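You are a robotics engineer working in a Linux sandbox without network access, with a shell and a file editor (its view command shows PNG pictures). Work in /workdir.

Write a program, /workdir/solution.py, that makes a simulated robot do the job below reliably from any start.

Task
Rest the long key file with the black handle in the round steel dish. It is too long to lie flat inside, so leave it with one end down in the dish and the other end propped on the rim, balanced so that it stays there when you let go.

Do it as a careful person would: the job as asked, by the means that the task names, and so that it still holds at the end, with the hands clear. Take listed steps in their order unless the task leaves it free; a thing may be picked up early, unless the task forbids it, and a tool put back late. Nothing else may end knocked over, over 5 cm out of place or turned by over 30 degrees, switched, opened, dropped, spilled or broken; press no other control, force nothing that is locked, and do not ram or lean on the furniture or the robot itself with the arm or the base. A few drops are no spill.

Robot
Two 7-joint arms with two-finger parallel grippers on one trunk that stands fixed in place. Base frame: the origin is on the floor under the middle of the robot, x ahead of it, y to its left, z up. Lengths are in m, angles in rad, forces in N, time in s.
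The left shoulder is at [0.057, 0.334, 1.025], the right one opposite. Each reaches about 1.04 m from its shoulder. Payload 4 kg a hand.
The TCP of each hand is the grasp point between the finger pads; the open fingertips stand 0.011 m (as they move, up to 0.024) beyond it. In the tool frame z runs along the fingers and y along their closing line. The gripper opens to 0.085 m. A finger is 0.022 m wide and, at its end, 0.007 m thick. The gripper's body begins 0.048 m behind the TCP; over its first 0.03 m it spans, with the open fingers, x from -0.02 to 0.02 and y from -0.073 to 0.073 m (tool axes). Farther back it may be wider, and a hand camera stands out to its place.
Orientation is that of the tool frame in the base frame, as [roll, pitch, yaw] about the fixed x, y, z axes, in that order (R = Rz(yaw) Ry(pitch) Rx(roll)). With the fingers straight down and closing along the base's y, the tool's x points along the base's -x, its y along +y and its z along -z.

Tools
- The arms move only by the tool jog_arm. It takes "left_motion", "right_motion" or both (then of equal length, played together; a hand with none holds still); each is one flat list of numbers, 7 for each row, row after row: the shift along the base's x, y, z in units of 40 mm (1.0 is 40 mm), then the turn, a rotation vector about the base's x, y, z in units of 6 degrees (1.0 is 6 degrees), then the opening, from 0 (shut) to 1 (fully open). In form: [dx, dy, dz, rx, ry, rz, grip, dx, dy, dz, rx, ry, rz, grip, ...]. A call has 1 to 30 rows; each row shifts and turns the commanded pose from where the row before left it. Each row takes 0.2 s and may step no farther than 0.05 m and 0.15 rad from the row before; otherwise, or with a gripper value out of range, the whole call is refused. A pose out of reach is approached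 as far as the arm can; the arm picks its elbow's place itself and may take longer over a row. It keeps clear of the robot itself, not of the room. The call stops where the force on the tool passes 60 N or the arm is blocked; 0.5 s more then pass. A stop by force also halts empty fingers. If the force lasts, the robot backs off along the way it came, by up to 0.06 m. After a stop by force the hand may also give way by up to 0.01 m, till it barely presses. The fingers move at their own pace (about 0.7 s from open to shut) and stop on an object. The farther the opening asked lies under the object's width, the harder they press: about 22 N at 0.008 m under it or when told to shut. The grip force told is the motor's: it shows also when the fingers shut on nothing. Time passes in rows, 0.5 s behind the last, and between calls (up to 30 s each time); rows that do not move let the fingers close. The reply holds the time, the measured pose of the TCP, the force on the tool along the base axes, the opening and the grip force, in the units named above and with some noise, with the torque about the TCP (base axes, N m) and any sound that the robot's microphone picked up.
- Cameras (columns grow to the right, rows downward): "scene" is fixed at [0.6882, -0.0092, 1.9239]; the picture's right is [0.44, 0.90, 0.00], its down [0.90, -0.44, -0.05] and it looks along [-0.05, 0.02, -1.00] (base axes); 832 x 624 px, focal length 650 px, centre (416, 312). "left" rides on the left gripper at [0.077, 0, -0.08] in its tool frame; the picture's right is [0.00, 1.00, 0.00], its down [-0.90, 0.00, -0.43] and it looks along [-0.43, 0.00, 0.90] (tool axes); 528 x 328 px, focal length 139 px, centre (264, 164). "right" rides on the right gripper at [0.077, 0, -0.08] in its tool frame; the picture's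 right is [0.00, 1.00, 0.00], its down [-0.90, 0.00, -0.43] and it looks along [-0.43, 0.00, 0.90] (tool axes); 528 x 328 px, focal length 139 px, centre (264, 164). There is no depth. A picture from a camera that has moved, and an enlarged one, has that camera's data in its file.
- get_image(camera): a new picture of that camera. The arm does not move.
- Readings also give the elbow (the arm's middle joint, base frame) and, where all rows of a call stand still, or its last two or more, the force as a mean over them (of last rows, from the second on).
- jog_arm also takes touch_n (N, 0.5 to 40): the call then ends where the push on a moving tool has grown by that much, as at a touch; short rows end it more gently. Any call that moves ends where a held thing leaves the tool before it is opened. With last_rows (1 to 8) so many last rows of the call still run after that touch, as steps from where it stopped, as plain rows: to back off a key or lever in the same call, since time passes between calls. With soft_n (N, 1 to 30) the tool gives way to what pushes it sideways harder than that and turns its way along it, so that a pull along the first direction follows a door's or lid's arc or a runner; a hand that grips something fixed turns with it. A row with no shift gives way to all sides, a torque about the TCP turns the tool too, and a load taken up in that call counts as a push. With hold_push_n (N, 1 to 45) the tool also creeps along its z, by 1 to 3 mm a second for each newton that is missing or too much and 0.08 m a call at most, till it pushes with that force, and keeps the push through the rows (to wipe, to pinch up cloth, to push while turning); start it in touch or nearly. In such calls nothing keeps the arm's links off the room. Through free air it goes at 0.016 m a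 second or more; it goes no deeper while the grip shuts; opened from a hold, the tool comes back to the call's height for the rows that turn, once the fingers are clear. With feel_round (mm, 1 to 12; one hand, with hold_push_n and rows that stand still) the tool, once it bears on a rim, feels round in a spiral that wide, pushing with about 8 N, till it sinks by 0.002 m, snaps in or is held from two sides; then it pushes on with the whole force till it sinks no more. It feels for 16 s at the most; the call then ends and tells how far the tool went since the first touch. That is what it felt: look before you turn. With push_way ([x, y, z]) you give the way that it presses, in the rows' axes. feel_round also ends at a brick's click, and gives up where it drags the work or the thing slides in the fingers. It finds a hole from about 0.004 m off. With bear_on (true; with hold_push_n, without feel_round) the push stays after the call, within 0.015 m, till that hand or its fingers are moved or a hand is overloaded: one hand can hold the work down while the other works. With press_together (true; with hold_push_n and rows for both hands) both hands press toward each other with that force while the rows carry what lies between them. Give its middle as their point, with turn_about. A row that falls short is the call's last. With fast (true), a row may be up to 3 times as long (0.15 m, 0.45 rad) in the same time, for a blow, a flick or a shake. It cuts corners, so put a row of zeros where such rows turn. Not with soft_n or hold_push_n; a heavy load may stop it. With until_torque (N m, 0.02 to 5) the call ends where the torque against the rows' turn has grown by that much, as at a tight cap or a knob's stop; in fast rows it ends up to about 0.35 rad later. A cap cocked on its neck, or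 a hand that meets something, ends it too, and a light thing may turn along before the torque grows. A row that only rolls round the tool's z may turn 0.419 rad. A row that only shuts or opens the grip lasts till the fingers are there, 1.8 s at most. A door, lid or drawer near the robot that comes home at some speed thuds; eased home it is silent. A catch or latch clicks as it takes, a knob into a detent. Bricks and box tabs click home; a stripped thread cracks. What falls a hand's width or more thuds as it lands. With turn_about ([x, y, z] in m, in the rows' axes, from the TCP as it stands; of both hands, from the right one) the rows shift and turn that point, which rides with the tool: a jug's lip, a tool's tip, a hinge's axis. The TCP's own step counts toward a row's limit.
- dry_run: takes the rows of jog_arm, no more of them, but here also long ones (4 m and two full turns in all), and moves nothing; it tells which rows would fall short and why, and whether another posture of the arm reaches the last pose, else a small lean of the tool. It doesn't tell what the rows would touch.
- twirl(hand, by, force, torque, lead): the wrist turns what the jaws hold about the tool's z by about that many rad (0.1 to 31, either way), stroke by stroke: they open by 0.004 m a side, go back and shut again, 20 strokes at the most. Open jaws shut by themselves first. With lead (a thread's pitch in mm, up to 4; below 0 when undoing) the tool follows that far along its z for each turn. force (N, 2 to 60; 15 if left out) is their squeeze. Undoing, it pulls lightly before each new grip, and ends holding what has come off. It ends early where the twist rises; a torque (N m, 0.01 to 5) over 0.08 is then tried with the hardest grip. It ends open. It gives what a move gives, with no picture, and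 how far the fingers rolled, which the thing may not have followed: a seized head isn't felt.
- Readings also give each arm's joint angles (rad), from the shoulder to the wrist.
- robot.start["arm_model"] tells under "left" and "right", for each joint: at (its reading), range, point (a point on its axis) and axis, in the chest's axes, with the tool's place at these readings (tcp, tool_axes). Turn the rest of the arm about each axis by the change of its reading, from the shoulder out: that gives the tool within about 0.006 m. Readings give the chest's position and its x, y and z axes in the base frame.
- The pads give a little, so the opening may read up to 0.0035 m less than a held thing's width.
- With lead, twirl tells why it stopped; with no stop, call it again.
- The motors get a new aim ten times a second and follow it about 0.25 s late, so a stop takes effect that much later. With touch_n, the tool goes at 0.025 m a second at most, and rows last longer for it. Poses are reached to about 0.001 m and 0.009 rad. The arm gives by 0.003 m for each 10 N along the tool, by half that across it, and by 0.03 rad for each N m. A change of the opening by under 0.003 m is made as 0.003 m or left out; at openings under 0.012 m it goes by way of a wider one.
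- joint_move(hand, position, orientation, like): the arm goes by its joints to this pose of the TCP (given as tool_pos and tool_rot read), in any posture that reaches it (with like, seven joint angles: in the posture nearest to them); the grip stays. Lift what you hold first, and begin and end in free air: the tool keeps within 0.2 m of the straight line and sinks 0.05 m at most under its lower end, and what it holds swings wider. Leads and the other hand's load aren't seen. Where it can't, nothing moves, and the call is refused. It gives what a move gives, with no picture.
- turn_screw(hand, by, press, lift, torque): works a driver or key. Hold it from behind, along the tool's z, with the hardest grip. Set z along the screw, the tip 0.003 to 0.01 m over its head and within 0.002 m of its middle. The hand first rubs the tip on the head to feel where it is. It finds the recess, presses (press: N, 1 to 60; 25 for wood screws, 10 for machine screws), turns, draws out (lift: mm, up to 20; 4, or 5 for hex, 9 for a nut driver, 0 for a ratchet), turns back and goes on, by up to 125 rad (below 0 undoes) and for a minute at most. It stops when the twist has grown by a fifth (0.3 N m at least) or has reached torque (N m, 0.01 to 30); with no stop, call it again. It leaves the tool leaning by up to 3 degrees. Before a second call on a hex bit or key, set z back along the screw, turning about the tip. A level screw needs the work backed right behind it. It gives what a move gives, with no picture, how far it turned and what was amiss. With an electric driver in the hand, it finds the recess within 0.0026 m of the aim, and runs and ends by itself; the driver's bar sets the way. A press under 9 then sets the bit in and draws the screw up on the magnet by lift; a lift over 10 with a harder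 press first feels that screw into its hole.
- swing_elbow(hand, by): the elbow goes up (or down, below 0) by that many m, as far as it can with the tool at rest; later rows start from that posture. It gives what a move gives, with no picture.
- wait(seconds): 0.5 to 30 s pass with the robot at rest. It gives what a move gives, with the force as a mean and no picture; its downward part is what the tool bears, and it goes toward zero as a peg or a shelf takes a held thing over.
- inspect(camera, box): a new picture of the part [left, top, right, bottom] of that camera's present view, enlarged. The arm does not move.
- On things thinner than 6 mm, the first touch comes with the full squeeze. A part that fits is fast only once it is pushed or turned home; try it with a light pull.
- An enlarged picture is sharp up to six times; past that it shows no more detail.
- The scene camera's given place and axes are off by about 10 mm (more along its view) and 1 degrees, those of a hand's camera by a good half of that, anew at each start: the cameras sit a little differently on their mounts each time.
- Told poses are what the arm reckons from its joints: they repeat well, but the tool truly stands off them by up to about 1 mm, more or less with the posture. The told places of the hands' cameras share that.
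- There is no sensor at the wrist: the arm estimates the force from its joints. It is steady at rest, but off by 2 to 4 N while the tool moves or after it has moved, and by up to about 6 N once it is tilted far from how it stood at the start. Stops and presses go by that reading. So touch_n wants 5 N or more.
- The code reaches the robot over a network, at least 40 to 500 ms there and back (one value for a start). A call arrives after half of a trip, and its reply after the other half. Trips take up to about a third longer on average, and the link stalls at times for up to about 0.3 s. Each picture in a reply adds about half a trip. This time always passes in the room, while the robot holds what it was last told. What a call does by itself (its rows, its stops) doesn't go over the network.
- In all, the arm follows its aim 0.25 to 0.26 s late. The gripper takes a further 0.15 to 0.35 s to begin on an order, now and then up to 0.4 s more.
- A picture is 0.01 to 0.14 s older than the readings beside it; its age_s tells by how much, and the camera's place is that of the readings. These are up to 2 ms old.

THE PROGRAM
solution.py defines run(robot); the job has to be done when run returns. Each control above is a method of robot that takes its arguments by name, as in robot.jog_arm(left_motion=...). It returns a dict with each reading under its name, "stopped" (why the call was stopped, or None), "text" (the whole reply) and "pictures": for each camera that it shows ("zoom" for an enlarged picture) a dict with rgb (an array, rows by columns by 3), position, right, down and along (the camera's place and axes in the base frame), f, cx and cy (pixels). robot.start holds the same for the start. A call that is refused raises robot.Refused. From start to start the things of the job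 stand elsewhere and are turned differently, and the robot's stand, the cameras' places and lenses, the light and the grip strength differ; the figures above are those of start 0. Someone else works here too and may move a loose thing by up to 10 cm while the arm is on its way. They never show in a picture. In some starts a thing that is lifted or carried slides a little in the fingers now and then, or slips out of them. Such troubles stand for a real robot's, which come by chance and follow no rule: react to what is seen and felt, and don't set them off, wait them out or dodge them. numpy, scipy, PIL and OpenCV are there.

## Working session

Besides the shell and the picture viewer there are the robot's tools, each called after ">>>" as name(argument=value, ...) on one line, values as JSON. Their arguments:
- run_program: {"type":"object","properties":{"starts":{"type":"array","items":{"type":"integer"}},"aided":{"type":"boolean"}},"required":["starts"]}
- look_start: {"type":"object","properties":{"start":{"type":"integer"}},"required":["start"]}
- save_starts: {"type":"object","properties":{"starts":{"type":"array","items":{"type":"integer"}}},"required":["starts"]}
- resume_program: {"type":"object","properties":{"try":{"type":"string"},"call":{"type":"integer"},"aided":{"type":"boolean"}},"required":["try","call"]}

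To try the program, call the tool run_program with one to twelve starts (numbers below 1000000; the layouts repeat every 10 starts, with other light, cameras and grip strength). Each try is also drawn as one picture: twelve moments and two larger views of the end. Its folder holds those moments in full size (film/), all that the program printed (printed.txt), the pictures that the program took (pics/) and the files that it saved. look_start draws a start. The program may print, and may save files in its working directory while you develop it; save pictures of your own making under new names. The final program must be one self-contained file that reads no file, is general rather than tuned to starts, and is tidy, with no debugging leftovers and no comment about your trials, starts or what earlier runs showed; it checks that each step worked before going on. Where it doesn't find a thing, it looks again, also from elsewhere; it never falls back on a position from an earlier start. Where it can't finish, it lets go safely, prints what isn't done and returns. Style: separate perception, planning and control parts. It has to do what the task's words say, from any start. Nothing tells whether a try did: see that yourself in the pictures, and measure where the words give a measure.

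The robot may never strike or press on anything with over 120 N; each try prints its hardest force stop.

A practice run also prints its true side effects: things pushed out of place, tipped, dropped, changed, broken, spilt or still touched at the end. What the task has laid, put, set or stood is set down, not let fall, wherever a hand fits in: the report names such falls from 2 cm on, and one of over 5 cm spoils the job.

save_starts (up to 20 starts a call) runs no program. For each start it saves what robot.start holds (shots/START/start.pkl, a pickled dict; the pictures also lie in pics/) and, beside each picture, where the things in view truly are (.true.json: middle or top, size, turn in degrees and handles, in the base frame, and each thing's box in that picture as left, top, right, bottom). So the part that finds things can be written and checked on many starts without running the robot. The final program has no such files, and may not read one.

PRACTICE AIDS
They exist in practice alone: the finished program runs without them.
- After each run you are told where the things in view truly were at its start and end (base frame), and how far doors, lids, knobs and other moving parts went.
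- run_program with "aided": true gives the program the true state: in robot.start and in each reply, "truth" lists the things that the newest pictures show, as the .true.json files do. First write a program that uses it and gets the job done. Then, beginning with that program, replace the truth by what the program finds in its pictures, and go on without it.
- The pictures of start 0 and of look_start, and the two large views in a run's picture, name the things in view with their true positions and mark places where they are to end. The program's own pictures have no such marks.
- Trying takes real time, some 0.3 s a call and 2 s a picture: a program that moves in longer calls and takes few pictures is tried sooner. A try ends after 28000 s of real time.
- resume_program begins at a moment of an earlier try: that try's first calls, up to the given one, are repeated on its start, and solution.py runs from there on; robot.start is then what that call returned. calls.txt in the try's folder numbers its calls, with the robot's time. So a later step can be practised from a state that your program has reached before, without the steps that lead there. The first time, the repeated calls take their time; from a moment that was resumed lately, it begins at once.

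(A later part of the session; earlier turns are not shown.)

View /workdir/tmp/pads.png

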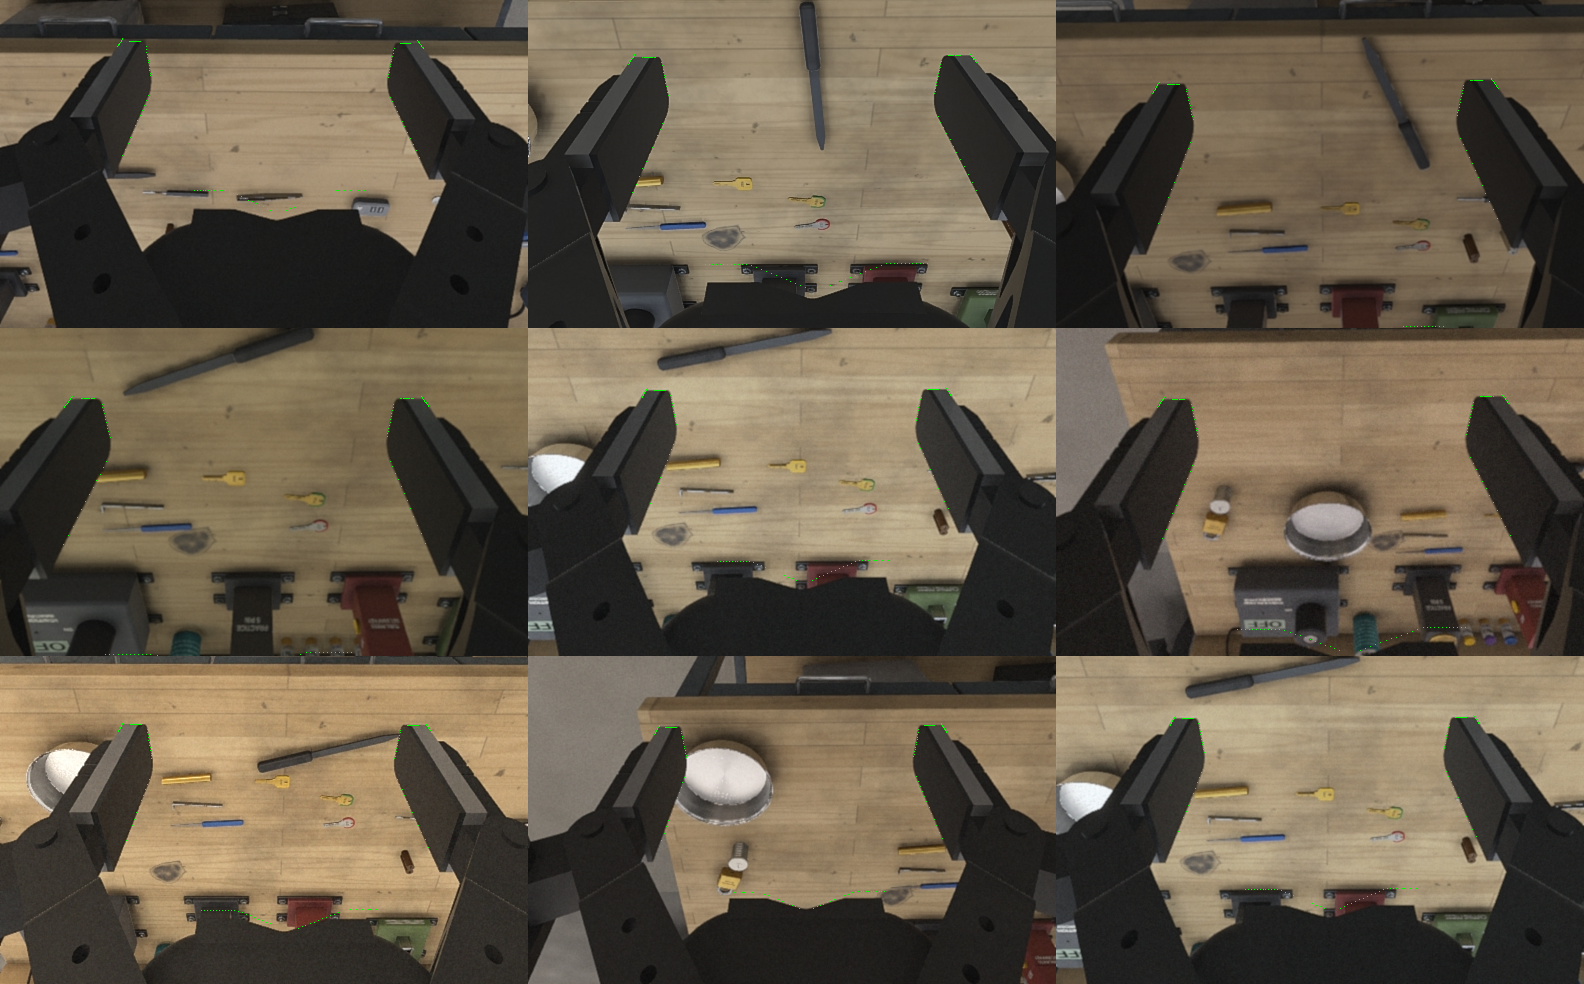

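```bash
cd /workdir && cat parts/1_head.py parts/2_perception.py
```

```text
"""Rest the key file in the steel dish: handle down on the floor, blade on the rim.

The handle is the heavy end, so this way round the file's weight bears inside the dish.

Poses are 4x4 matrices in the base frame. The file's own frame lies at its balance
point in the handle, with x toward the tip and z across the flat of the blade. The
dish's own frame lies in the middle of its foot.
"""

import itertools
from dataclasses import dataclass

import cv2
import numpy as np
from numpy.linalg import inv, norm
from scipy import ndimage
from scipy.spatial.transform import Rotation

# ----------------------------------------------------------------------------
# Shapes (m)
# ----------------------------------------------------------------------------

BUTT_X, SHOULDER_X, TAPER_X, TIP_X = -0.065, 0.025, 0.135, 0.160
FILE_LENGTH = TIP_X - BUTT_X
HANDLE_WIDTH, HANDLE_HEIGHT, HANDLE_ROUNDING = 0.018, 0.015, 0.006
BLADE_WIDTH, TIP_WIDTH, BLADE_THICKNESS = 0.012, 0.004, 0.003

RIM_RADIUS, RIM_HEIGHT = 0.075, 0.0415
FLOOR_RADIUS, FLOOR_HEIGHT = 0.063, 0.014

FULL_OPENING = 0.085
PAD_HALF_WIDTH, PAD_THICKNESS = 0.011, 0.007
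OPEN_FINGERTIP, SHUT_FINGERTIP = 0.011, 0.024

USUAL_BENCH_HEIGHT = 0.85   # only sets the scale of a search; heights are measured

UP = np.array([0.0, 0.0, 1.0])
IDENTITY = np.eye(4)


# ----------------------------------------------------------------------------
# Geometry
# ----------------------------------------------------------------------------

def frame(position, rotation=IDENTITY[:3, :3]):
    """Pose(s) from position(s) and rotation matrices."""
    position = np.asarray(position, float)
    pose = np.zeros(np.broadcast_shapes(position.shape[:-1], rotation.shape[:-2]) + (4, 4))
    pose[..., :3, :3] = rotation
    pose[..., :3, 3] = position
    pose[..., 3, 3] = 1.0
    return pose


def attitude(heading, pitch=0.0, roll=0.0):
    """Rotation(s) whose x axis points along heading and rises by pitch."""
    angles = np.stack(np.broadcast_arrays(heading, np.negative(pitch), roll), axis=-1)
    matrices = Rotation.from_euler("ZYX", angles.reshape(-1, 3)).as_matrix()
    return matrices.reshape(angles.shape[:-1] + (3, 3))


def place_of(pose):
    return pose[..., :3, 3]


def heading_of(pose):
    return np.arctan2(pose[..., 1, 0], pose[..., 0, 0])


def pitch_of(pose):
    return np.arcsin(np.clip(pose[..., 2, 0], -1.0, 1.0))


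def bearing(vector):
    return np.arctan2(vector[..., 1], vector[..., 0])


def wrap(angle):
    return (angle + np.pi) % (2 * np.pi) - np.pi


def apply(pose, points):
    """A list of points given in pose(s), expressed in the parent frame."""
    return np.asarray(points) @ np.swapaxes(pose[..., :3, :3], -1, -2) + pose[..., None, :3, 3]


def raised(pose, height):
    return frame(height * UP) @ pose


def ring(radius, height, count=72):
    angles = np.linspace(0, 2 * np.pi, count, endpoint=False)
    return np.column_stack([radius * np.cos(angles), radius * np.sin(angles), np.full(count, height)])


def file_axis(pose, count=2):
    """Points along the file from its butt to its tip."""
    return apply(pose, np.outer(np.linspace(BUTT_X, TIP_X, count), [1.0, 0.0, 0.0]))


def file_between(butt, tip, roll):
    """Pose of a file laid through two points and centred between them."""
    direction = (tip - butt) / norm(tip - butt)
    origin = (butt + tip) / 2 - direction * (BUTT_X + TIP_X) / 2
    return frame(origin, attitude(bearing(direction), np.arcsin(direction[2]), roll))


def half_height(pose):
    """Distance from the file's axis down to the underside of its handle."""
    return (HANDLE_HEIGHT if abs(pose[2, 2]) > abs(pose[2, 1]) else HANDLE_WIDTH) / 2


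# ----------------------------------------------------------------------------
# Perception
# ----------------------------------------------------------------------------

CELL = 0.002
GRID = np.stack(np.meshgrid(np.arange(0.30, 1.20, CELL), np.arange(-0.85, 0.85, CELL),
                            indexing="ij"), axis=-1)


def disc(diameter):
    cells = int(diameter / CELL) | 1
    return cv2.getStructuringElement(cv2.MORPH_ELLIPSE, (cells, cells))


def sample(image, pixels):
    return cv2.remap(image, pixels.astype(np.float32), None, cv2.INTER_LINEAR,
                     borderMode=cv2.BORDER_REPLICATE)


class View:
    """A picture with its camera. Wood is warm and light; steel and plastic are neutral."""

    def __init__(self, picture, mount_error=IDENTITY):
        axes = np.column_stack([picture["right"], picture["down"], picture["along"]])
        self.pose = frame(picture["position"], Rotation.from_matrix(axes).as_matrix()) @ mount_error
        self.focal = picture["f"]
        self.centre = np.array([picture["cx"], picture["cy"]]) - 0.5
        self.size = np.array(picture["rgb"].shape[1::-1])
        red, green, blue = cv2.split(np.log(picture["rgb"].astype(np.float32) + 12))
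        self.warmth = red - blue
        self.greenness = green - (red + blue) / 2
        self.woodiness = np.minimum(self.warmth, np.percentile(self.warmth, 90))
        self.lightness = self.woodiness + 0.6 * np.maximum(red, blue)

    def project(self, points):
        local = (points - place_of(self.pose)) @ self.pose[:3, :3]
        return self.centre + self.focal * local[..., :2] / np.maximum(local[..., 2:], 0.01)

    def contains(self, pixels):
        return np.all((pixels > 1) & (pixels < self.size - 2), axis=-1)

    def at_height(self, point, height):
        """Slide a point along its line of sight to the given height."""
        eye = place_of(self.pose)
        return eye + (point - eye) * (height - eye[2]) / (point[2] - eye[2])

    def grid_pixels(self, height):
        """Where the cells of a level grid at this height lie in the picture."""
        return self.project(np.dstack([GRID, np.full(GRID.shape[:2], height)]))

    def box_around(self, points, margin=1.25):
        """A part of the picture, of the picture's shape, that holds the points."""
        pixels = np.clip(self.project(points), 0, self.size)
        low, high = pixels.min(axis=0), pixels.max(axis=0)
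        extent = self.size * np.clip(margin * np.max((high - low) / self.size), 1 / 5, 1)
        corner = np.clip((low + high - extent) / 2, 0, self.size - extent)
        return [int(value) for value in (*corner, *(corner + extent))]


def file_solids():
    signs = np.array(list(itertools.product((-1, 1), repeat=3)))
    octant = np.array([d for d in itertools.product(range(4), repeat=3) if sum(d) == 3], float)
    octant /= norm(octant, axis=1, keepdims=True)
    core = np.array([SHOULDER_X - BUTT_X, HANDLE_WIDTH, HANDLE_HEIGHT]) / 2 - HANDLE_ROUNDING
    handle = (signs[:, None] * (core + HANDLE_ROUNDING * octant)).reshape(-1, 3)
    handle[:, 0] += (SHOULDER_X + BUTT_X) / 2
    sections = (SHOULDER_X, BLADE_WIDTH), (TAPER_X, BLADE_WIDTH), (TIP_X, TIP_WIDTH)
    blade = np.array([[x, y * width / 2, z * BLADE_THICKNESS / 2]
                      for x, width in sections for y in (-1, 1) for z in (-1, 1)])
    return handle, blade


FILE_SOLIDS = file_solids()
DISH_SOLID = np.vstack([ring(RIM_RADIUS, RIM_HEIGHT), ring(FLOOR_RADIUS, FLOOR_HEIGHT)])


def silhouette(view, pose, solid):
    """Closed line round a convex solid, clockwise in the picture."""
    pixels = view.project(apply(pose, solid)).astype(np.float32)
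    corners = cv2.convexHull(pixels, returnPoints=False)[:, 0]
    return solid[np.append(corners, corners[0])]


def file_outline(view, pose):
    return view.lightness, [silhouette(view, pose, solid) for solid in FILE_SOLIDS]


def dish_outline(view, pose):
    return view.woodiness, [silhouette(view, pose, DISH_SOLID)]


def pad_edges():
    """Edges of the open finger pads that a hand camera sees against the background."""
    x, z, inner, bevel = PAD_HALF_WIDTH, OPEN_FINGERTIP, FULL_OPENING / 2 + 0.0002, 0.0007
    outer = inner + PAD_THICKNESS
    right = np.array([[-x, inner, z - 0.034], [-x, inner, z - 0.002], [-x + 0.002, inner, z],
                      [x - bevel, inner, z - bevel], [x - bevel, outer, z - bevel],
                      [x, outer, z - 0.010]])
    return [right, right[::-1] * [1, -1, 1]]


def outline_samples(view, pose, lines, spacing=3.0):
    """Evenly spread model points on the lines, with their outward normals in the picture."""
    points, normals = [], []
    for line in lines:
        steps = np.diff(view.project(apply(pose, line)), axis=0)
        lengths = norm(steps, axis=1) + 1e-9
        ends = np.cumsum(lengths)
        stations = np.arange(0, ends[-1], max(spacing, ends[-1] / 400))
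        index = np.searchsorted(ends, stations)
        rest = ((ends[index] - stations) / lengths[index])[:, None]
        points.append(line[index] * rest + line[index + 1] * (1 - rest))
        normals.append(steps[index, ::-1] * [1, -1] / lengths[index, None])
    return np.vstack(points), np.vstack(normals)


def edge_offsets(image, pixels, normals, reach):
    """Distance along each normal to the steepest rise within reach, and whether it is an edge."""
    offsets = np.arange(-reach - 2, reach + 2.25, 0.5)
    rays = pixels[:, None] + offsets[:, None] * normals[:, None]
    tangents = (normals[:, ::-1] * [1, -1])[:, None]
    profiles = np.mean([sample(image, rays + side * tangents) for side in (-1.5, 0, 1.5)], axis=0)
    slopes = 2 * ndimage.gaussian_filter1d(profiles, 2.0, axis=1, order=1)[:, 4:-4]
    best = slopes.argmax(axis=1)
    inner = np.clip(best, 1, slopes.shape[1] - 2)
    before, peak, after = (slopes[np.arange(len(best)), inner + k] for k in (-1, 0, 1))
    fine = 0.25 * (after - before) / np.maximum(2 * peak - before - after, 1e-6)
    return offsets[inner + 4] + np.clip(fine, -0.5, 0.5), (best == inner) & (peak > 0.025)


@dataclass
class Fit:
    pose: np.ndarray
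    support: float   # share of the outline that lies on edges of the picture


def fit_outline(view, outline, guess, spread, first_reach=0.010):
    """Move a model from guess until its outline lies on the picture's edges.

    spread is how far the guess may be off along (m) and about (rad) its own axes.
    A seventh unknown takes up the even swelling of an outline by blur, in pixels.
    """
    stiffness = np.diag(1 / np.square([*spread, 0.3]))
    scale = view.focal / max(apply(inv(view.pose), [place_of(guess)])[0, 2], 0.1)
    change, pose = np.zeros(7), guess
    for shrink in (1, 1, 0.6, 0.6, 0.35, 0.2, 0.1, 0.1):
        reach = max(first_reach * shrink * scale, 3.0)
        image, lines = outline(view, pose)
        points, normals = outline_samples(view, pose, lines)
        pixels = view.project(apply(pose, points))
        offsets, found = edge_offsets(image, pixels, normals, reach)
        found &= view.contains(pixels)
        offsets -= change[6]

        slopes = np.column_stack([
            np.sum((view.project(apply(pose, points + step)) - pixels) * normals, axis=1) / 1e-5
            for step in 1e-5 * np.eye(3)])
        jacobian = np.column_stack([slopes, np.cross(points, slopes), np.ones(len(points))])
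        weighted = jacobian.T * found / ((reach / 3) ** 2 + offsets ** 2)
        change += np.linalg.solve(weighted @ jacobian + stiffness,
                                  weighted @ offsets - stiffness @ change)
        pose = guess @ frame(change[:3], Rotation.from_rotvec(change[3:6]).as_matrix())
    return Fit(pose, float(np.mean(found & (np.abs(offsets) < 1.0))))


def best_fit(fits):
    return max(fits, key=lambda fit: fit.support)


def peaks(score, least, count=3):
    """Cells of the highest separate peaks of a score over the grid."""
    score = score.copy()
    for _ in range(count):
        cell = np.unravel_index(score.argmax(), score.shape)
        if score[cell] < least:
            return
        yield cell
        score[norm(GRID - GRID[cell], axis=2) < 0.06] = -np.inf


def bar_kernel(angle):
    """Responds to a dark line as long as the file with nothing dark beside or beyond it."""
    span = np.arange(-75, 76) * CELL
    along = np.abs(span[:, None] * np.cos(angle) + span * np.sin(angle))
    across = np.abs(span * np.cos(angle) - span[:, None] * np.sin(angle))
    half = FILE_LENGTH / 2
    bar = (along < half) & (across < 0.003)
    beside = (along < half) & (np.abs(across - 0.024) < 0.003)
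    beyond = (np.abs(along - half - 0.02) < 0.014) & (across < 0.003)
    return (bar / bar.sum() - beside / beside.sum() - 0.4 * beyond / beyond.sum()).astype(np.float32)


def file_candidates(view, bench):
    """Pairs of end points of dark bars that could be the file."""
    height = bench + HANDLE_HEIGHT / 2
    pixels = view.grid_pixels(height)
    dark = cv2.morphologyEx(sample(view.lightness, pixels), cv2.MORPH_BLACKHAT, disc(0.04))
    dark = np.clip(dark / 0.25 - 0.6, 0, 1) * view.contains(pixels)
    angles = np.radians(np.arange(0, 180, 3))
    score, turn = np.full(dark.shape, -1.0, np.float32), np.zeros(dark.shape)
    for angle in angles:
        response = cv2.filter2D(dark, -1, bar_kernel(angle), borderType=cv2.BORDER_CONSTANT)
        turn[response > score] = angle
        score = np.maximum(score, response)
    for cell in peaks(score, 0.4):
        half = attitude(turn[cell])[:, 0] * FILE_LENGTH / 2
        yield np.append(GRID[cell], height) + np.array([-half, half])


def dish_candidates(view, bench):
    """Poses of circles of the rim's size with steel inside and wood outside."""
    pixels = view.grid_pixels(bench + RIM_HEIGHT)
    wood = cv2.GaussianBlur(sample(view.woodiness, pixels), (0, 0), 1.5)
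    slope = np.array(np.gradient(wood))
    slope *= view.contains(pixels) / np.maximum(norm(slope, axis=0), 0.04)
    spokes = np.mgrid[-42:43, -42:43] * CELL
    rim = np.abs(norm(spokes, axis=0) - RIM_RADIUS) < CELL
    kernels = (spokes * rim / (RIM_RADIUS * rim.sum())).astype(np.float32)
    score = sum(cv2.filter2D(slope[k], -1, kernels[k]) for k in (0, 1))
    for cell in peaks(score, 0.25):
        yield frame(np.append(GRID[cell], bench))


def fit_file(view, ends, propped):
    """The file between two ends: either way round, flat or on edge, level or propped up."""
    lifts = [(0.0, 0.0)]
    if propped:
        lifts += [(0.04, 0.04), (0.014, 0.055), (0.055, 0.014), (0.0, 0.08), (0.08, 0.0)]
    spread = [0.02, 0.02, 0.03, 0.01, 0.2 if propped else 0.002, 0.2]
    guesses = []
    for pair, lift, roll in itertools.product((ends, ends[::-1]), lifts, (0.0, np.pi / 2)):
        butt, tip = (view.at_height(end, end[2] + rise) for end, rise in zip(pair, lift))
        guesses.append(file_between(butt, tip, roll))
    return best_fit(fit_outline(view, file_outline, guess, spread) for guess in guesses)


def fit_held_file(view, guess):
    """The file between shut fingers, where it can only have slid and pivoted."""
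    level = frame(place_of(guess), attitude(heading_of(guess), pitch_of(guess)))
    roll = inv(level) @ guess

    def outline(view, pose):
        image, lines = file_outline(view, pose @ roll)
        return image, [apply(roll, line) for line in lines]

    spread = [0.02, 0.002, 0.002, 0.01, 0.2, 0.02]
    slips = itertools.product((0, -0.012, 0.012), (0, -0.2, 0.2, -0.45, 0.45))
    fit = best_fit(fit_outline(view, outline, level @ frame([slide, 0, 0], attitude(0, pivot)),
                               spread, 0.007) for slide, pivot in slips)
    return Fit(fit.pose @ roll, fit.support)


def fit_dish(view, guess):
    fit = fit_outline(view, dish_outline, guess, [0.02, 0.02, 0.03, 1e-4, 1e-4, 1e-4])
    return Fit(frame(place_of(fit.pose)), fit.support)


def fit_mount(view, camera_in_tool):
    """How a hand camera really sits, as a pose in its told frame, from where it sees the pads."""
    edges = [apply(inv(camera_in_tool), line) for line in pad_edges()]
    spread = [0.006, 0.006, 0.008, 0.008, 0.008, 0.008]
    shifts = itertools.product((0, -0.007, 0.007), (0, -0.007, 0.007), (0, -0.01, 0.01))
    fit = best_fit(fit_outline(view, lambda *_: (view.lightness, edges), view.pose @ frame(shift),
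                               spread, 0.006) for shift in shifts)
    return Fit(inv(fit.pose) @ view.pose, fit.support)
```

```bash
cd /workdir && ls . dev runs parts && cat dev/common.py dev/t_scene.py dev/t_hand.py dev/sheet.py && cat solution.py
```

```text
.:
dev
parts
pics
runs
shots
solution.py
start0
tmp

dev:
P.py
ba.py
ba2.py
common.py
sheet.py
t_hand.py
t_scene.py

parts:
1_head.py
2_perception.py

runs:
002_start10
003_start3
004_start9
007_start20
007_start21
007_start22
007_start23
007_start25
007_start26
007_start27
007_start28
007_start29
007_start54
import numpy as np, pickle
from scipy.spatial.transform import Rotation as Rot
def toolR(phi,tau):
    c,s=np.cos(phi),np.sin(phi)
    h=np.array([c,s,0]);up=np.array([0,0,1.])
    x=h*np.cos(tau)+up*np.sin(tau); z=h*np.sin(tau)-up*np.cos(tau)
    return np.column_stack([x,np.cross(z,x),z])
class Arm:
    def __init__(s,robot,name):
        s.robot=robot;s.name=name;s.r=robot.start;s.grip=1.
        s.p=np.array(s.r[name+'_tool_pos']);s.R=Rot.from_euler('xyz',s.r[name+'_tool_rot']).as_matrix()
        phi=np.arctan2(s.R[1,0],s.R[0,0]);j7=s.r[name+'_joint angles'][6]*(1 if name=='left' else -1)
        s.phi=phi+2*np.pi*np.round((-j7-phi)/2/np.pi);s.tau=np.arcsin(s.R[2,0])
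    def go(s,p,phi=None,tau=None,step=.03,grip=None,**kw):
        p=np.array(p,float);phi=s.phi if phi is None else phi;tau=s.tau if tau is None else tau
        if grip is not None:s.grip=grip
        n=int(max(np.linalg.norm(p-s.p)/step,np.hypot(phi-s.phi,tau-s.tau)/.12))+1
        rows=[];P,R=s.p,s.R
        for k in range(1,n+1):
            t=k/n;q=s.p+(p-s.p)*t;Q=toolR(s.phi+(phi-s.phi)*t,s.tau+(tau-s.tau)*t)
            rows.append([*((q-P)/.04),*(Rot.from_matrix(Q@R.T).as_rotvec()/np.radians(6)),s.grip]);P,R=q,Q
        for i in range(0,n,30):
            s.r=s.robot.jog_arm(**{s.name+'_motion':[float(v) for r in rows[i:i+30] for v in r]},**kw)
        s.p=np.array(s.r[s.name+'_tool_pos']);s.R=Rot.from_euler('xyz',s.r[s.name+'_tool_rot']).as_matrix();s.phi,s.tau=phi,tau
        print(s.name,'t',s.r['t'],'err mm',np.round((s.p-p)*1e3,1),'deg',np.round(np.degrees(Rot.from_matrix(s.R@R.T).as_rotvec()),2),s.r['stopped'],'w',s.r[s.name+'_width'],s.r[s.name+'_grip_force'],'F',s.r[s.name+'_wrist_force'],s.r[s.name+'_torque'],'q',s.r[s.name+'_joint angles'],s.r[s.name+'_elbow'])
LOG=[]
def snap(robot,cam,box,tag,arms):
    r=robot.inspect(camera=cam,box=box)
    p=r['pictures']['zoom']
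    LOG.append(dict(tag=tag,cam=cam,pic=p,truth=r.get('truth'),arms={a.name:(a.p,a.R,a.r[a.name+'_width']) for a in arms}))
    pickle.dump(LOG,open('log.pkl','wb'))
    print(tag,cam,[(t['name'],t['centre'],t.get('yaw'),t.get('tilt'),t.get('foot_top_z')) for t in r.get('truth',[]) if t['name'] in('key file','steel parts dish')])
import sys,pickle,json,time
sys.path.insert(0,'dev')
from P import *
np.set_printoptions(precision=1,suppress=True,linewidth=170)
for s in range(int(sys.argv[1]),int(sys.argv[2])):
    d=pickle.load(open(f'shots/{s}/start.pkl','rb'));T={t['name']:t for t in json.load(open(f'shots/{s}/pics/000_scene.true.json'))['things']}
    v=View(d['pictures']['scene']);t=time.time()
    F=[fit_file(v,e,False) for e in file_candidates(v,.85)];D=[fit_dish(v,g) for g in dish_candidates(v,.85)]
    f=T.get('key file');dd=T.get('steel parts dish')
    print(s,'file',[round(x.support,2) for x in F],(file_axis(F[0].pose).mean(0)-f['centre'])*1e3 if F and f else None,round(np.degrees(wrap(heading_of(F[0].pose)-np.radians(f['yaw']))),1) if F and f else None,half_height(F[0].pose) if F else None,'dish',[round(x.support,2) for x in D],(place_of(D[0].pose)+.021*UP-dd['centre'])*1e3 if D and dd else None,round(time.time()-t,1))
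import sys,pickle,json,time
sys.path.insert(0,'dev')
from P import *
np.set_printoptions(precision=1,suppress=True,linewidth=170)
for run,s,cal in(('003_start3',3,(2,5)),('004_start9',9,(3,5,7,9,11,13,15,17,19))):
    L=pickle.load(open(f'runs/{run}/log.pkl','rb'));d=pickle.load(open(f'shots/{s}/start.pkl','rb'))
    C={h:inv(frame(d[h+'_tool_pos'],Rotation.from_euler('xyz',d[h+'_tool_rot']).as_matrix()))@View(d['pictures'][h]).pose for h in('left','right')}
    M={}
    for i in cal:
        e=L[i];t=time.time();f=fit_mount(View(e['pic']),C[e['cam']]);R=C[e['cam']][:3,:3]
        print(i,e['cam'],round(f.support,2),R@place_of(f.pose)*1e3,np.degrees(R@Rotation.from_matrix(f.pose[:3,:3]).as_rotvec()).round(2).tolist(),round(time.time()-t,1))
        if e['cam'] not in M or M[e['cam']].support<f.support:M[e['cam']]=f
    for i,e in enumerate(L):
        if e['cam']=='scene' or i in cal or e['tag'] in('side','front'):continue
        v=View(e['pic'],M[e['cam']].pose);T={t['name']:t for t in e['truth']};out=[i,e['tag'],round(v.focal)]
        f=T.get('key file');dd=T.get('steel parts dish');F=None
        if e['tag'] in('file','hover15','hover7','after7','after15'):
            F=[fit_file(v,c,e['tag'][0]=='a') for c in file_candidates(v,.85)]
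        elif e['tag']!='dish':
            R=attitude(np.radians(f['yaw']),np.radians(f['tilt']));g=frame(f['centre']-R[:,0]*.0475,R)@frame([.008,0,.003],attitude(0,.1))
            F=[fit_held_file(v,g)]
        if F:
            b=best_fit(F);out+=['file',[round(x.support,2) for x in F],(file_axis(b.pose).mean(0)-f['centre'])*1e3,np.degrees([wrap(heading_of(b.pose)-np.radians(f['yaw'])),pitch_of(b.pose)-np.radians(f['tilt'])]),half_height(b.pose)]
        if e['tag'] in('dish','above','low','touch','open','after7','after15'):
            D=[fit_dish(v,g) for g in dish_candidates(v,.85)]
            if D:out+=['dish',[round(x.support,2) for x in D],(place_of(best_fit(D).pose)+.021*UP-dd['centre'])*1e3]
        print(*out)
import pickle,sys,cv2,numpy as np
L=pickle.load(open(sys.argv[1]+'/log.pkl','rb'))
ims=[]
for i,e in enumerate(L):
    im=cv2.resize(e['pic']['rgb'][:,:,::-1],(528,328)).copy()
    cv2.putText(im,f"{i} {e['tag']}",(5,20),0,.6,(0,255,255),2);ims.append(im)
for k in range(0,len(ims),12):
    s=ims[k:k+12]
    while len(s)%3:s.append(np.zeros_like(s[0]))
    cv2.imwrite(f'tmp/s{k//12}.png',np.vstack([np.hstack(s[i:i+3]) for i in range(0,len(s),3)]))
print(len(ims))
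import numpy as np, pickle
from scipy.spatial.transform import Rotation as Rot
def toolR(phi,tau):
    c,s=np.cos(phi),np.sin(phi)
    h=np.array([c,s,0]);up=np.array([0,0,1.])
    x=h*np.cos(tau)+up*np.sin(tau); z=h*np.sin(tau)-up*np.cos(tau)
    return np.column_stack([x,np.cross(z,x),z])
class Arm:
    def __init__(s,robot,name):
        s.robot=robot;s.name=name;s.r=robot.start;s.grip=1.
        s.p=np.array(s.r[name+'_tool_pos']);s.R=Rot.from_euler('xyz',s.r[name+'_tool_rot']).as_matrix()
        phi=np.arctan2(s.R[1,0],s.R[0,0]);j7=s.r[name+'_joint angles'][6]*(1 if name=='left' else -1)
        s.phi=phi+2*np.pi*np.round((-j7-phi)/2/np.pi);s.tau=np.arcsin(s.R[2,0])
    def go(s,p,phi=None,tau=None,step=.03,grip=None,**kw):
        p=np.array(p,float);phi=s.phi if phi is None else phi;tau=s.tau if tau is None else tau
        if grip is not None:s.grip=grip
        n=int(max(np.linalg.norm(p-s.p)/step,np.hypot(phi-s.phi,tau-s.tau)/.12))+1
        rows=[];P,R=s.p,s.R
        for k in range(1,n+1):
            t=k/n;q=s.p+(p-s.p)*t;Q=toolR(s.phi+(phi-s.phi)*t,s.tau+(tau-s.tau)*t)
            rows.append([*((q-P)/.04),*(Rot.from_matrix(Q@R.T).as_rotvec()/np.radians(6)),s.grip]);P,R=q,Q
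        for i in range(0,n,30):
            s.r=s.robot.jog_arm(**{s.name+'_motion':[float(v) for r in rows[i:i+30] for v in r]},**kw)
        s.p=np.array(s.r[s.name+'_tool_pos']);s.R=Rot.from_euler('xyz',s.r[s.name+'_tool_rot']).as_matrix();s.phi,s.tau=phi,tau
        print(s.name,'t',s.r['t'],'err mm',np.round((s.p-p)*1e3,1),'deg',np.round(np.degrees(Rot.from_matrix(s.R@R.T).as_rotvec()),2),s.r['stopped'],'w',s.r[s.name+'_width'],s.r[s.name+'_grip_force'],'F',s.r[s.name+'_wrist_force'],s.r[s.name+'_torque'],'q',s.r[s.name+'_joint angles'],s.r[s.name+'_elbow'])
LOG=[]
def snap(robot,cam,box,tag,arms):
    r=robot.inspect(camera=cam,box=box)
    p=r['pictures']['zoom']
    LOG.append(dict(tag=tag,cam=cam,pic=p,truth=r.get('truth'),arms={a.name:(a.p,a.R,a.r[a.name+'_width']) for a in arms}))
    pickle.dump(LOG,open('log.pkl','wb'))
    print(tag,cam,[(t['name'],t['centre'],t.get('yaw'),t.get('tilt'),t.get('foot_top_z')) for t in r.get('truth',[]) if t['name'] in('key file','steel parts dish')])
def run(robot):
    T={t['name']:t for t in robot.start['truth']}
    d=np.array(T['steel parts dish']['centre']);c=np.array(T['key file']['centre'])
    L,Rr=Arm(robot,'left'),Arm(robot,'right');A=[L,Rr]
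    fing=[159,165,369,295]
    for a in A: snap(robot,a.name,fing,'start',A)
    for a,p,tag in((L,c,'file'),(Rr,d,'dish')):
        ph=np.arctan2(p[1]-(.33 if a is L else -.33),p[0]-.06)
        a.go(p+[0,0,.17]-.11*np.array([np.cos(ph),np.sin(ph),0]),ph,np.radians(30),step=.045)
        robot.wait(seconds=1)
        snap(robot,a.name,fing,'fing',A)
        snap(robot,a.name,[132,80,396,244],tag,A)
        if a is L:a.go([.35,.5,1.15],step=.045)
```

View /workdir/start0/pics/000_scene.png

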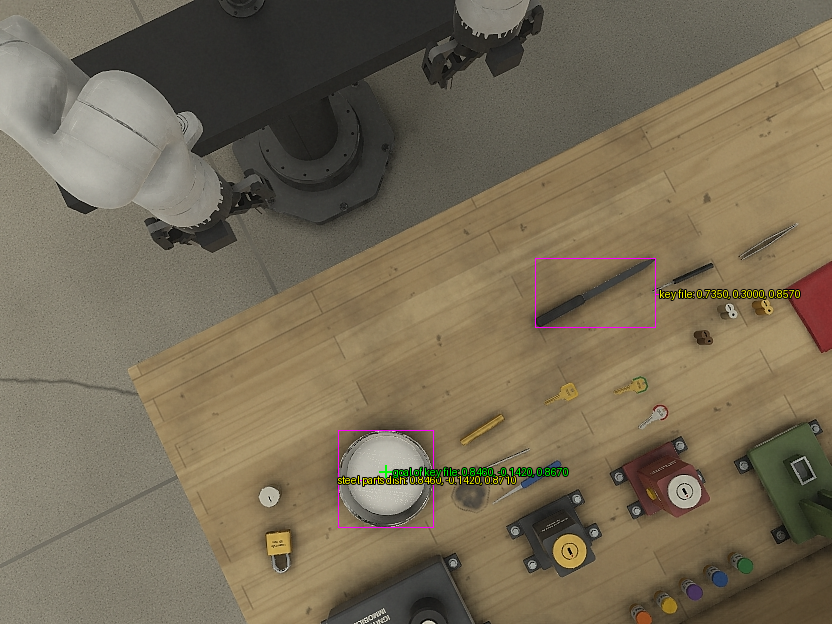

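```bash
cd /workdir && python -c "
import pickle,json,pprint
d=pickle.load(open('shots/0/start.pkl','rb'))
print(d.keys()); pprint.pprint(d['arm_model'],width=200,compact=True)
for t in json.load(open('shots/0/pics/000_scene.true.json'))['things']: print(t)
for s in range(20):
    d=pickle.load(open(f'shots/{s}/start.pkl','rb'));print(s,d['chest position'],d['chest axes'][0],d['left_tool_pos'],d['left_joint angles'],d['right_tool_pos'],d['right_joint angles'])
"; python - <<'E'
import cv2,numpy as np
ims=[cv2.resize(cv2.imread(f'/workdir/shots/{s}/pics/000_scene.png')[60:560,130:700],(480,421)) for s in range(10)]+[np.zeros((421,480,3),np.uint8)]*2
cv2.imwrite('/workdir/tmp/all.png',np.vstack([np.hstack(ims[i:i+4]) for i in (0,4,8)]))
E
```

```text
dict_keys(['stopped', 'text', 't', 'left_tool_pos', 'left_tool_rot', 'left_wrist_force', 'left_torque', 'left_width', 'left_grip_force', 'left_joint angles', 'left_elbow', 'right_tool_pos', 'right_tool_rot', 'right_wrist_force', 'right_torque', 'right_width', 'right_grip_force', 'right_joint angles', 'right_elbow', 'chest position', 'chest axes', 'pictures', 'arm_model'])
{'left': {'at': [-0.62919, 0.29077, -1.25245, 1.44793, 0.27733, 1.59872, 2.53841],
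          'axis': [[0.0, 0.0, -1.0], [-0.5885, 0.8085, 0.0], [0.2319, 0.1688, 0.958], [0.5514, 0.7885, -0.2724], [0.8238, -0.5662, 0.0284], [0.5664, 0.8241, 0.0013], [0.0011, 0.0008, -1.0]],
          'point': [[0.06, 0.33, -0.1284], [0.0568, 0.3343, 0.0], [0.1019, 0.375, 0.2015], [0.1471, 0.4055, 0.4048], [0.3153, 0.2824, 0.4125], [0.4025, 0.2223, 0.4155], [0.4026, 0.2223, 0.248]],
          'range': [[-3.05433, 3.05433], [-2.19911, 2.19911], [-3.05433, 3.05433], [0.03491, 2.53073], [-3.05433, 3.05433], [-2.04204, 2.04204], [-3.05433, 3.05433]],
          'slides': [False, False, False, False, False, False, False],
          'tcp': [0.4027, 0.2224, 0.106],
          'tool_axes': [[-1.0, -0.001, -0.0011], [-0.001, 1.0, 0.0008], [0.0011, 0.0008, -1.0]]},
 'right': {'at': [0.03718, 0.29095, -0.57456, 1.34792, 0.15673, 1.54619, 2.54696],
           'axis': [[0.0, 0.0, 1.0], [-0.0372, 0.9993, 0.0], [-0.2866, -0.0107, -0.958], [-0.5515, 0.8195, 0.1558], [-0.8274, -0.5611, 0.023], [-0.5613, 0.8276, -0.0002], [-0.0015, -0.0008, 1.0]],
           'point': [[0.06, -0.33, -0.1284], [0.0602, -0.3354, 0.0], [0.1207, -0.3395, 0.2015], [0.1775, -0.332, 0.4041], [0.3464, -0.2098, 0.4003], [0.434, -0.1503, 0.3978], [0.4341, -0.15, 0.2304]],
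           'range': [[-3.05433, 3.05433], [-2.19911, 2.19911], [-3.05433, 3.05433], [0.03491, 2.53073], [-3.05433, 3.05433], [-2.04204, 2.04204], [-3.05433, 3.05433]],
           'slides': [False, False, False, False, False, False, False],
           'tcp': [0.4344, -0.1499, 0.0883],
           'tool_axes': [[-1.0, -0.0012, -0.0015], [-0.0012, 1.0, 0.0008], [0.0015, 0.0008, -1.0]]}}
{'name': 'key file', 'centre': [0.735, 0.3, 0.857], 'size': [0.225, 0.018, 0.015], 'yaw': 92.0, 'tilt': 0, 'foot_top_z': [0.85, 0.865], 'box': [535, 258, 655, 327]}
{'name': 'steel parts dish', 'centre': [0.846, -0.142, 0.871], 'size': [0.15, 0.146, 0.042], 'yaw': -50.0, 'tilt': 0, 'foot_top_z': [0.85, 0.892], 'box': [338, 430, 433, 527]}
{'name': 'main bench picks drawer', 'centre': [0.677, -0.156, 0.74], 'handles': [[0.507, -0.156, 0.745]], 'moves': 'slides', 'axis': [-1.0, 0.0, 0.0], 'now': 0.0, 'shut_open': [0.0, 0.32]}
0 [0.0001, 0.0, 1.0249] [1.0, 0.0, 0.0] [0.4027, 0.2225, 1.1306] [-0.628, 0.291, -1.253, 1.449, 0.278, 1.599, 2.538] [0.4342, -0.15, 1.1131] [0.037, 0.291, -0.574, 1.347, 0.157, 1.546, 2.546]
1 [-0.0003, 0.0, 1.0248] [1.0, 0.0, 0.0] [0.4711, 0.4198, 1.0833] [0.555, 0.396, 1.159, 1.459, -0.361, 1.52, -2.548] [0.3712, -0.06, 1.1397] [0.712, 0.234, 0.002, 1.288, 0.0, 1.62, 2.431]
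2 [-0.0001, -0.0001, 1.0248] [1.0, 0.0004, 0.0] [0.4487, 0.0995, 1.1194] [0.291, 0.361, -0.377, 1.206, 0.131, 1.599, 2.498] [0.3866, -0.2497, 1.1126] [2.129, -0.422, 1.396, 1.618, 0.417, 1.597, 2.403]
3 [0.0001, 0.0, 1.0249] [1.0, 0.0, 0.0] [0.3247, 0.1899, 1.1984] [0.679, -0.028, 0.188, 1.398, 0.007, 1.768, 2.655] [0.3593, -0.1129, 1.1454] [0.511, 0.138, -0.134, 1.393, 0.019, 1.613, 2.496]
4 [-0.0002, 0.0001, 1.0246] [1.0, 0.0, 0.0] [0.4182, 0.1918, 1.1449] [-0.152, 0.223, -0.681, 1.339, 0.14, 1.628, 2.635] [0.3624, -0.1011, 1.1711] [0.637, 0.161, -0.01, 1.281, 0.002, 1.7, 2.496]
5 [-0.0002, -0.0, 1.025] [1.0, 0.0004, 0.0] [0.3264, 0.557, 1.1796] [-0.194, 0.089, 0.586, 1.349, -0.049, 1.717, -2.372] [0.3353, -0.1708, 1.1903] [0.557, 0.017, 0.038, 1.379, -0.002, 1.745, 2.623]
6 [0.0, -0.0001, 1.0247] [1.0, 0.0004, 0.0] [0.3625, 0.1011, 1.1757] [0.447, 0.175, -0.255, 1.257, 0.044, 1.716, 2.45] [0.3816, -0.2573, 1.1207] [2.142, -0.513, 1.286, 1.609, 0.494, 1.674, 2.302]
7 [-0.0, -0.0001, 1.0247] [1.0, 0.0, 0.0] [0.3089, 0.5756, 1.1963] [-0.51, 0.096, 0.318, 1.279, -0.03, 1.772, -2.323] [0.3525, -0.1317, 1.1697] [0.536, 0.101, -0.066, 1.356, 0.007, 1.686, 2.541]
8 [-0.0001, -0.0, 1.0247] [1.0, 0.0004, 0.0] [0.4328, 0.1559, 1.0829] [-0.033, 0.302, -0.646, 1.445, 0.182, 1.456, 2.529] [0.3962, -0.2331, 1.1814] [-0.476, 0.171, -0.93, 1.307, 0.138, 1.728, 2.717]
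9 [-0.0001, -0.0001, 1.025] [1.0, 0.0, 0.0] [0.4291, 0.1652, 1.1459] [-0.042, 0.274, -0.648, 1.276, 0.164, 1.646, 2.567] [0.4245, -0.1766, 1.1095] [-0.283, 0.316, -0.953, 1.412, 0.257, 1.543, 2.491]
10 [-0.0, -0.0002, 1.0248] [1.0, 0.0, 0.0] [0.2985, 0.5865, 1.1824] [-0.419, 0.089, 0.464, 1.335, -0.04, 1.724, -2.265] [0.3509, -0.1353, 1.1617] [0.527, 0.091, -0.068, 1.395, 0.007, 1.658, 2.548]
11 [0.0001, 0.0001, 1.0247] [1.0, 0.0, 0.0] [0.237, 0.6271, 1.1174] [-1.246, 0.084, -0.232, 1.545, 0.021, 1.515, -2.126] [0.3689, -0.0735, 1.1671] [0.672, 0.216, -0.024, 1.223, 0.007, 1.702, 2.442]
12 [-0.0002, -0.0, 1.0248] [1.0, 0.0004, 0.0] [0.4525, 0.0824, 1.1045] [0.291, 0.4, -0.438, 1.208, 0.166, 1.569, 2.442] [0.401, -0.2249, 1.1782] [-0.463, 0.202, -0.974, 1.299, 0.169, 1.726, 2.667]
13 [0.0001, 0.0001, 1.0247] [1.0, 0.0004, 0.0] [0.4141, 0.2002, 1.1606] [-0.346, 0.255, -0.944, 1.304, 0.208, 1.682, 2.583] [0.4357, -0.1457, 1.1247] [0.026, 0.309, -0.62, 1.297, 0.176, 1.593, 2.522]
14 [0.0001, -0.0, 1.0249] [1.0, 0.0004, 0.0] [0.349, 0.14, 1.1803] [0.607, 0.082, 0.035, 1.344, -0.003, 1.716, 2.567] [0.4412, -0.129, 1.1132] [0.077, 0.339, -0.606, 1.295, 0.19, 1.566, 2.487]
15 [0.0, -0.0001, 1.0248] [1.0, 0.0, 0.0] [0.327, 0.5558, 1.1479] [-0.763, 0.087, -0.065, 1.442, 0.005, 1.613, -2.442] [0.406, -0.2174, 1.1687] [-0.447, 0.225, -0.995, 1.314, 0.19, 1.698, 2.635]
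16 [0.0, -0.0002, 1.0247] [1.0, 0.0004, 0.0] [0.3644, 0.0929, 1.1555] [0.693, 0.173, 0.044, 1.316, -0.007, 1.653, 2.491] [0.436, -0.3248, 1.1271] [-0.906, 0.51, -1.536, 1.412, 0.515, 1.693, 2.585]
17 [0.0002, 0.0002, 1.0248] [1.0, 0.0, 0.0] [0.4158, 0.1975, 1.1536] [-0.136, 0.206, -0.639, 1.326, 0.126, 1.648, 2.656] [0.3509, -0.1355, 1.1869] [0.586, 0.096, 0.002, 1.306, 0.0, 1.74, 2.555]
18 [0.0001, -0.0001, 1.0247] [1.0, 0.0004, 0.0] [0.4268, 0.1717, 1.115] [-0.007, 0.244, -0.548, 1.393, 0.127, 1.536, 2.608] [0.3917, -0.2409, 1.1113] [-0.819, 0.384, -1.525, 1.548, 0.384, 1.574, 2.44]
19 [-0.0001, -0.0001, 1.0249] [1.0, 0.0004, 0.0] [0.4216, 0.1844, 1.1052] [-0.428, 0.382, -1.189, 1.438, 0.353, 1.553, 2.4] [0.4102, -0.2075, 1.1619] [-0.3, 0.213, -0.824, 1.318, 0.155, 1.677, 2.648]
```

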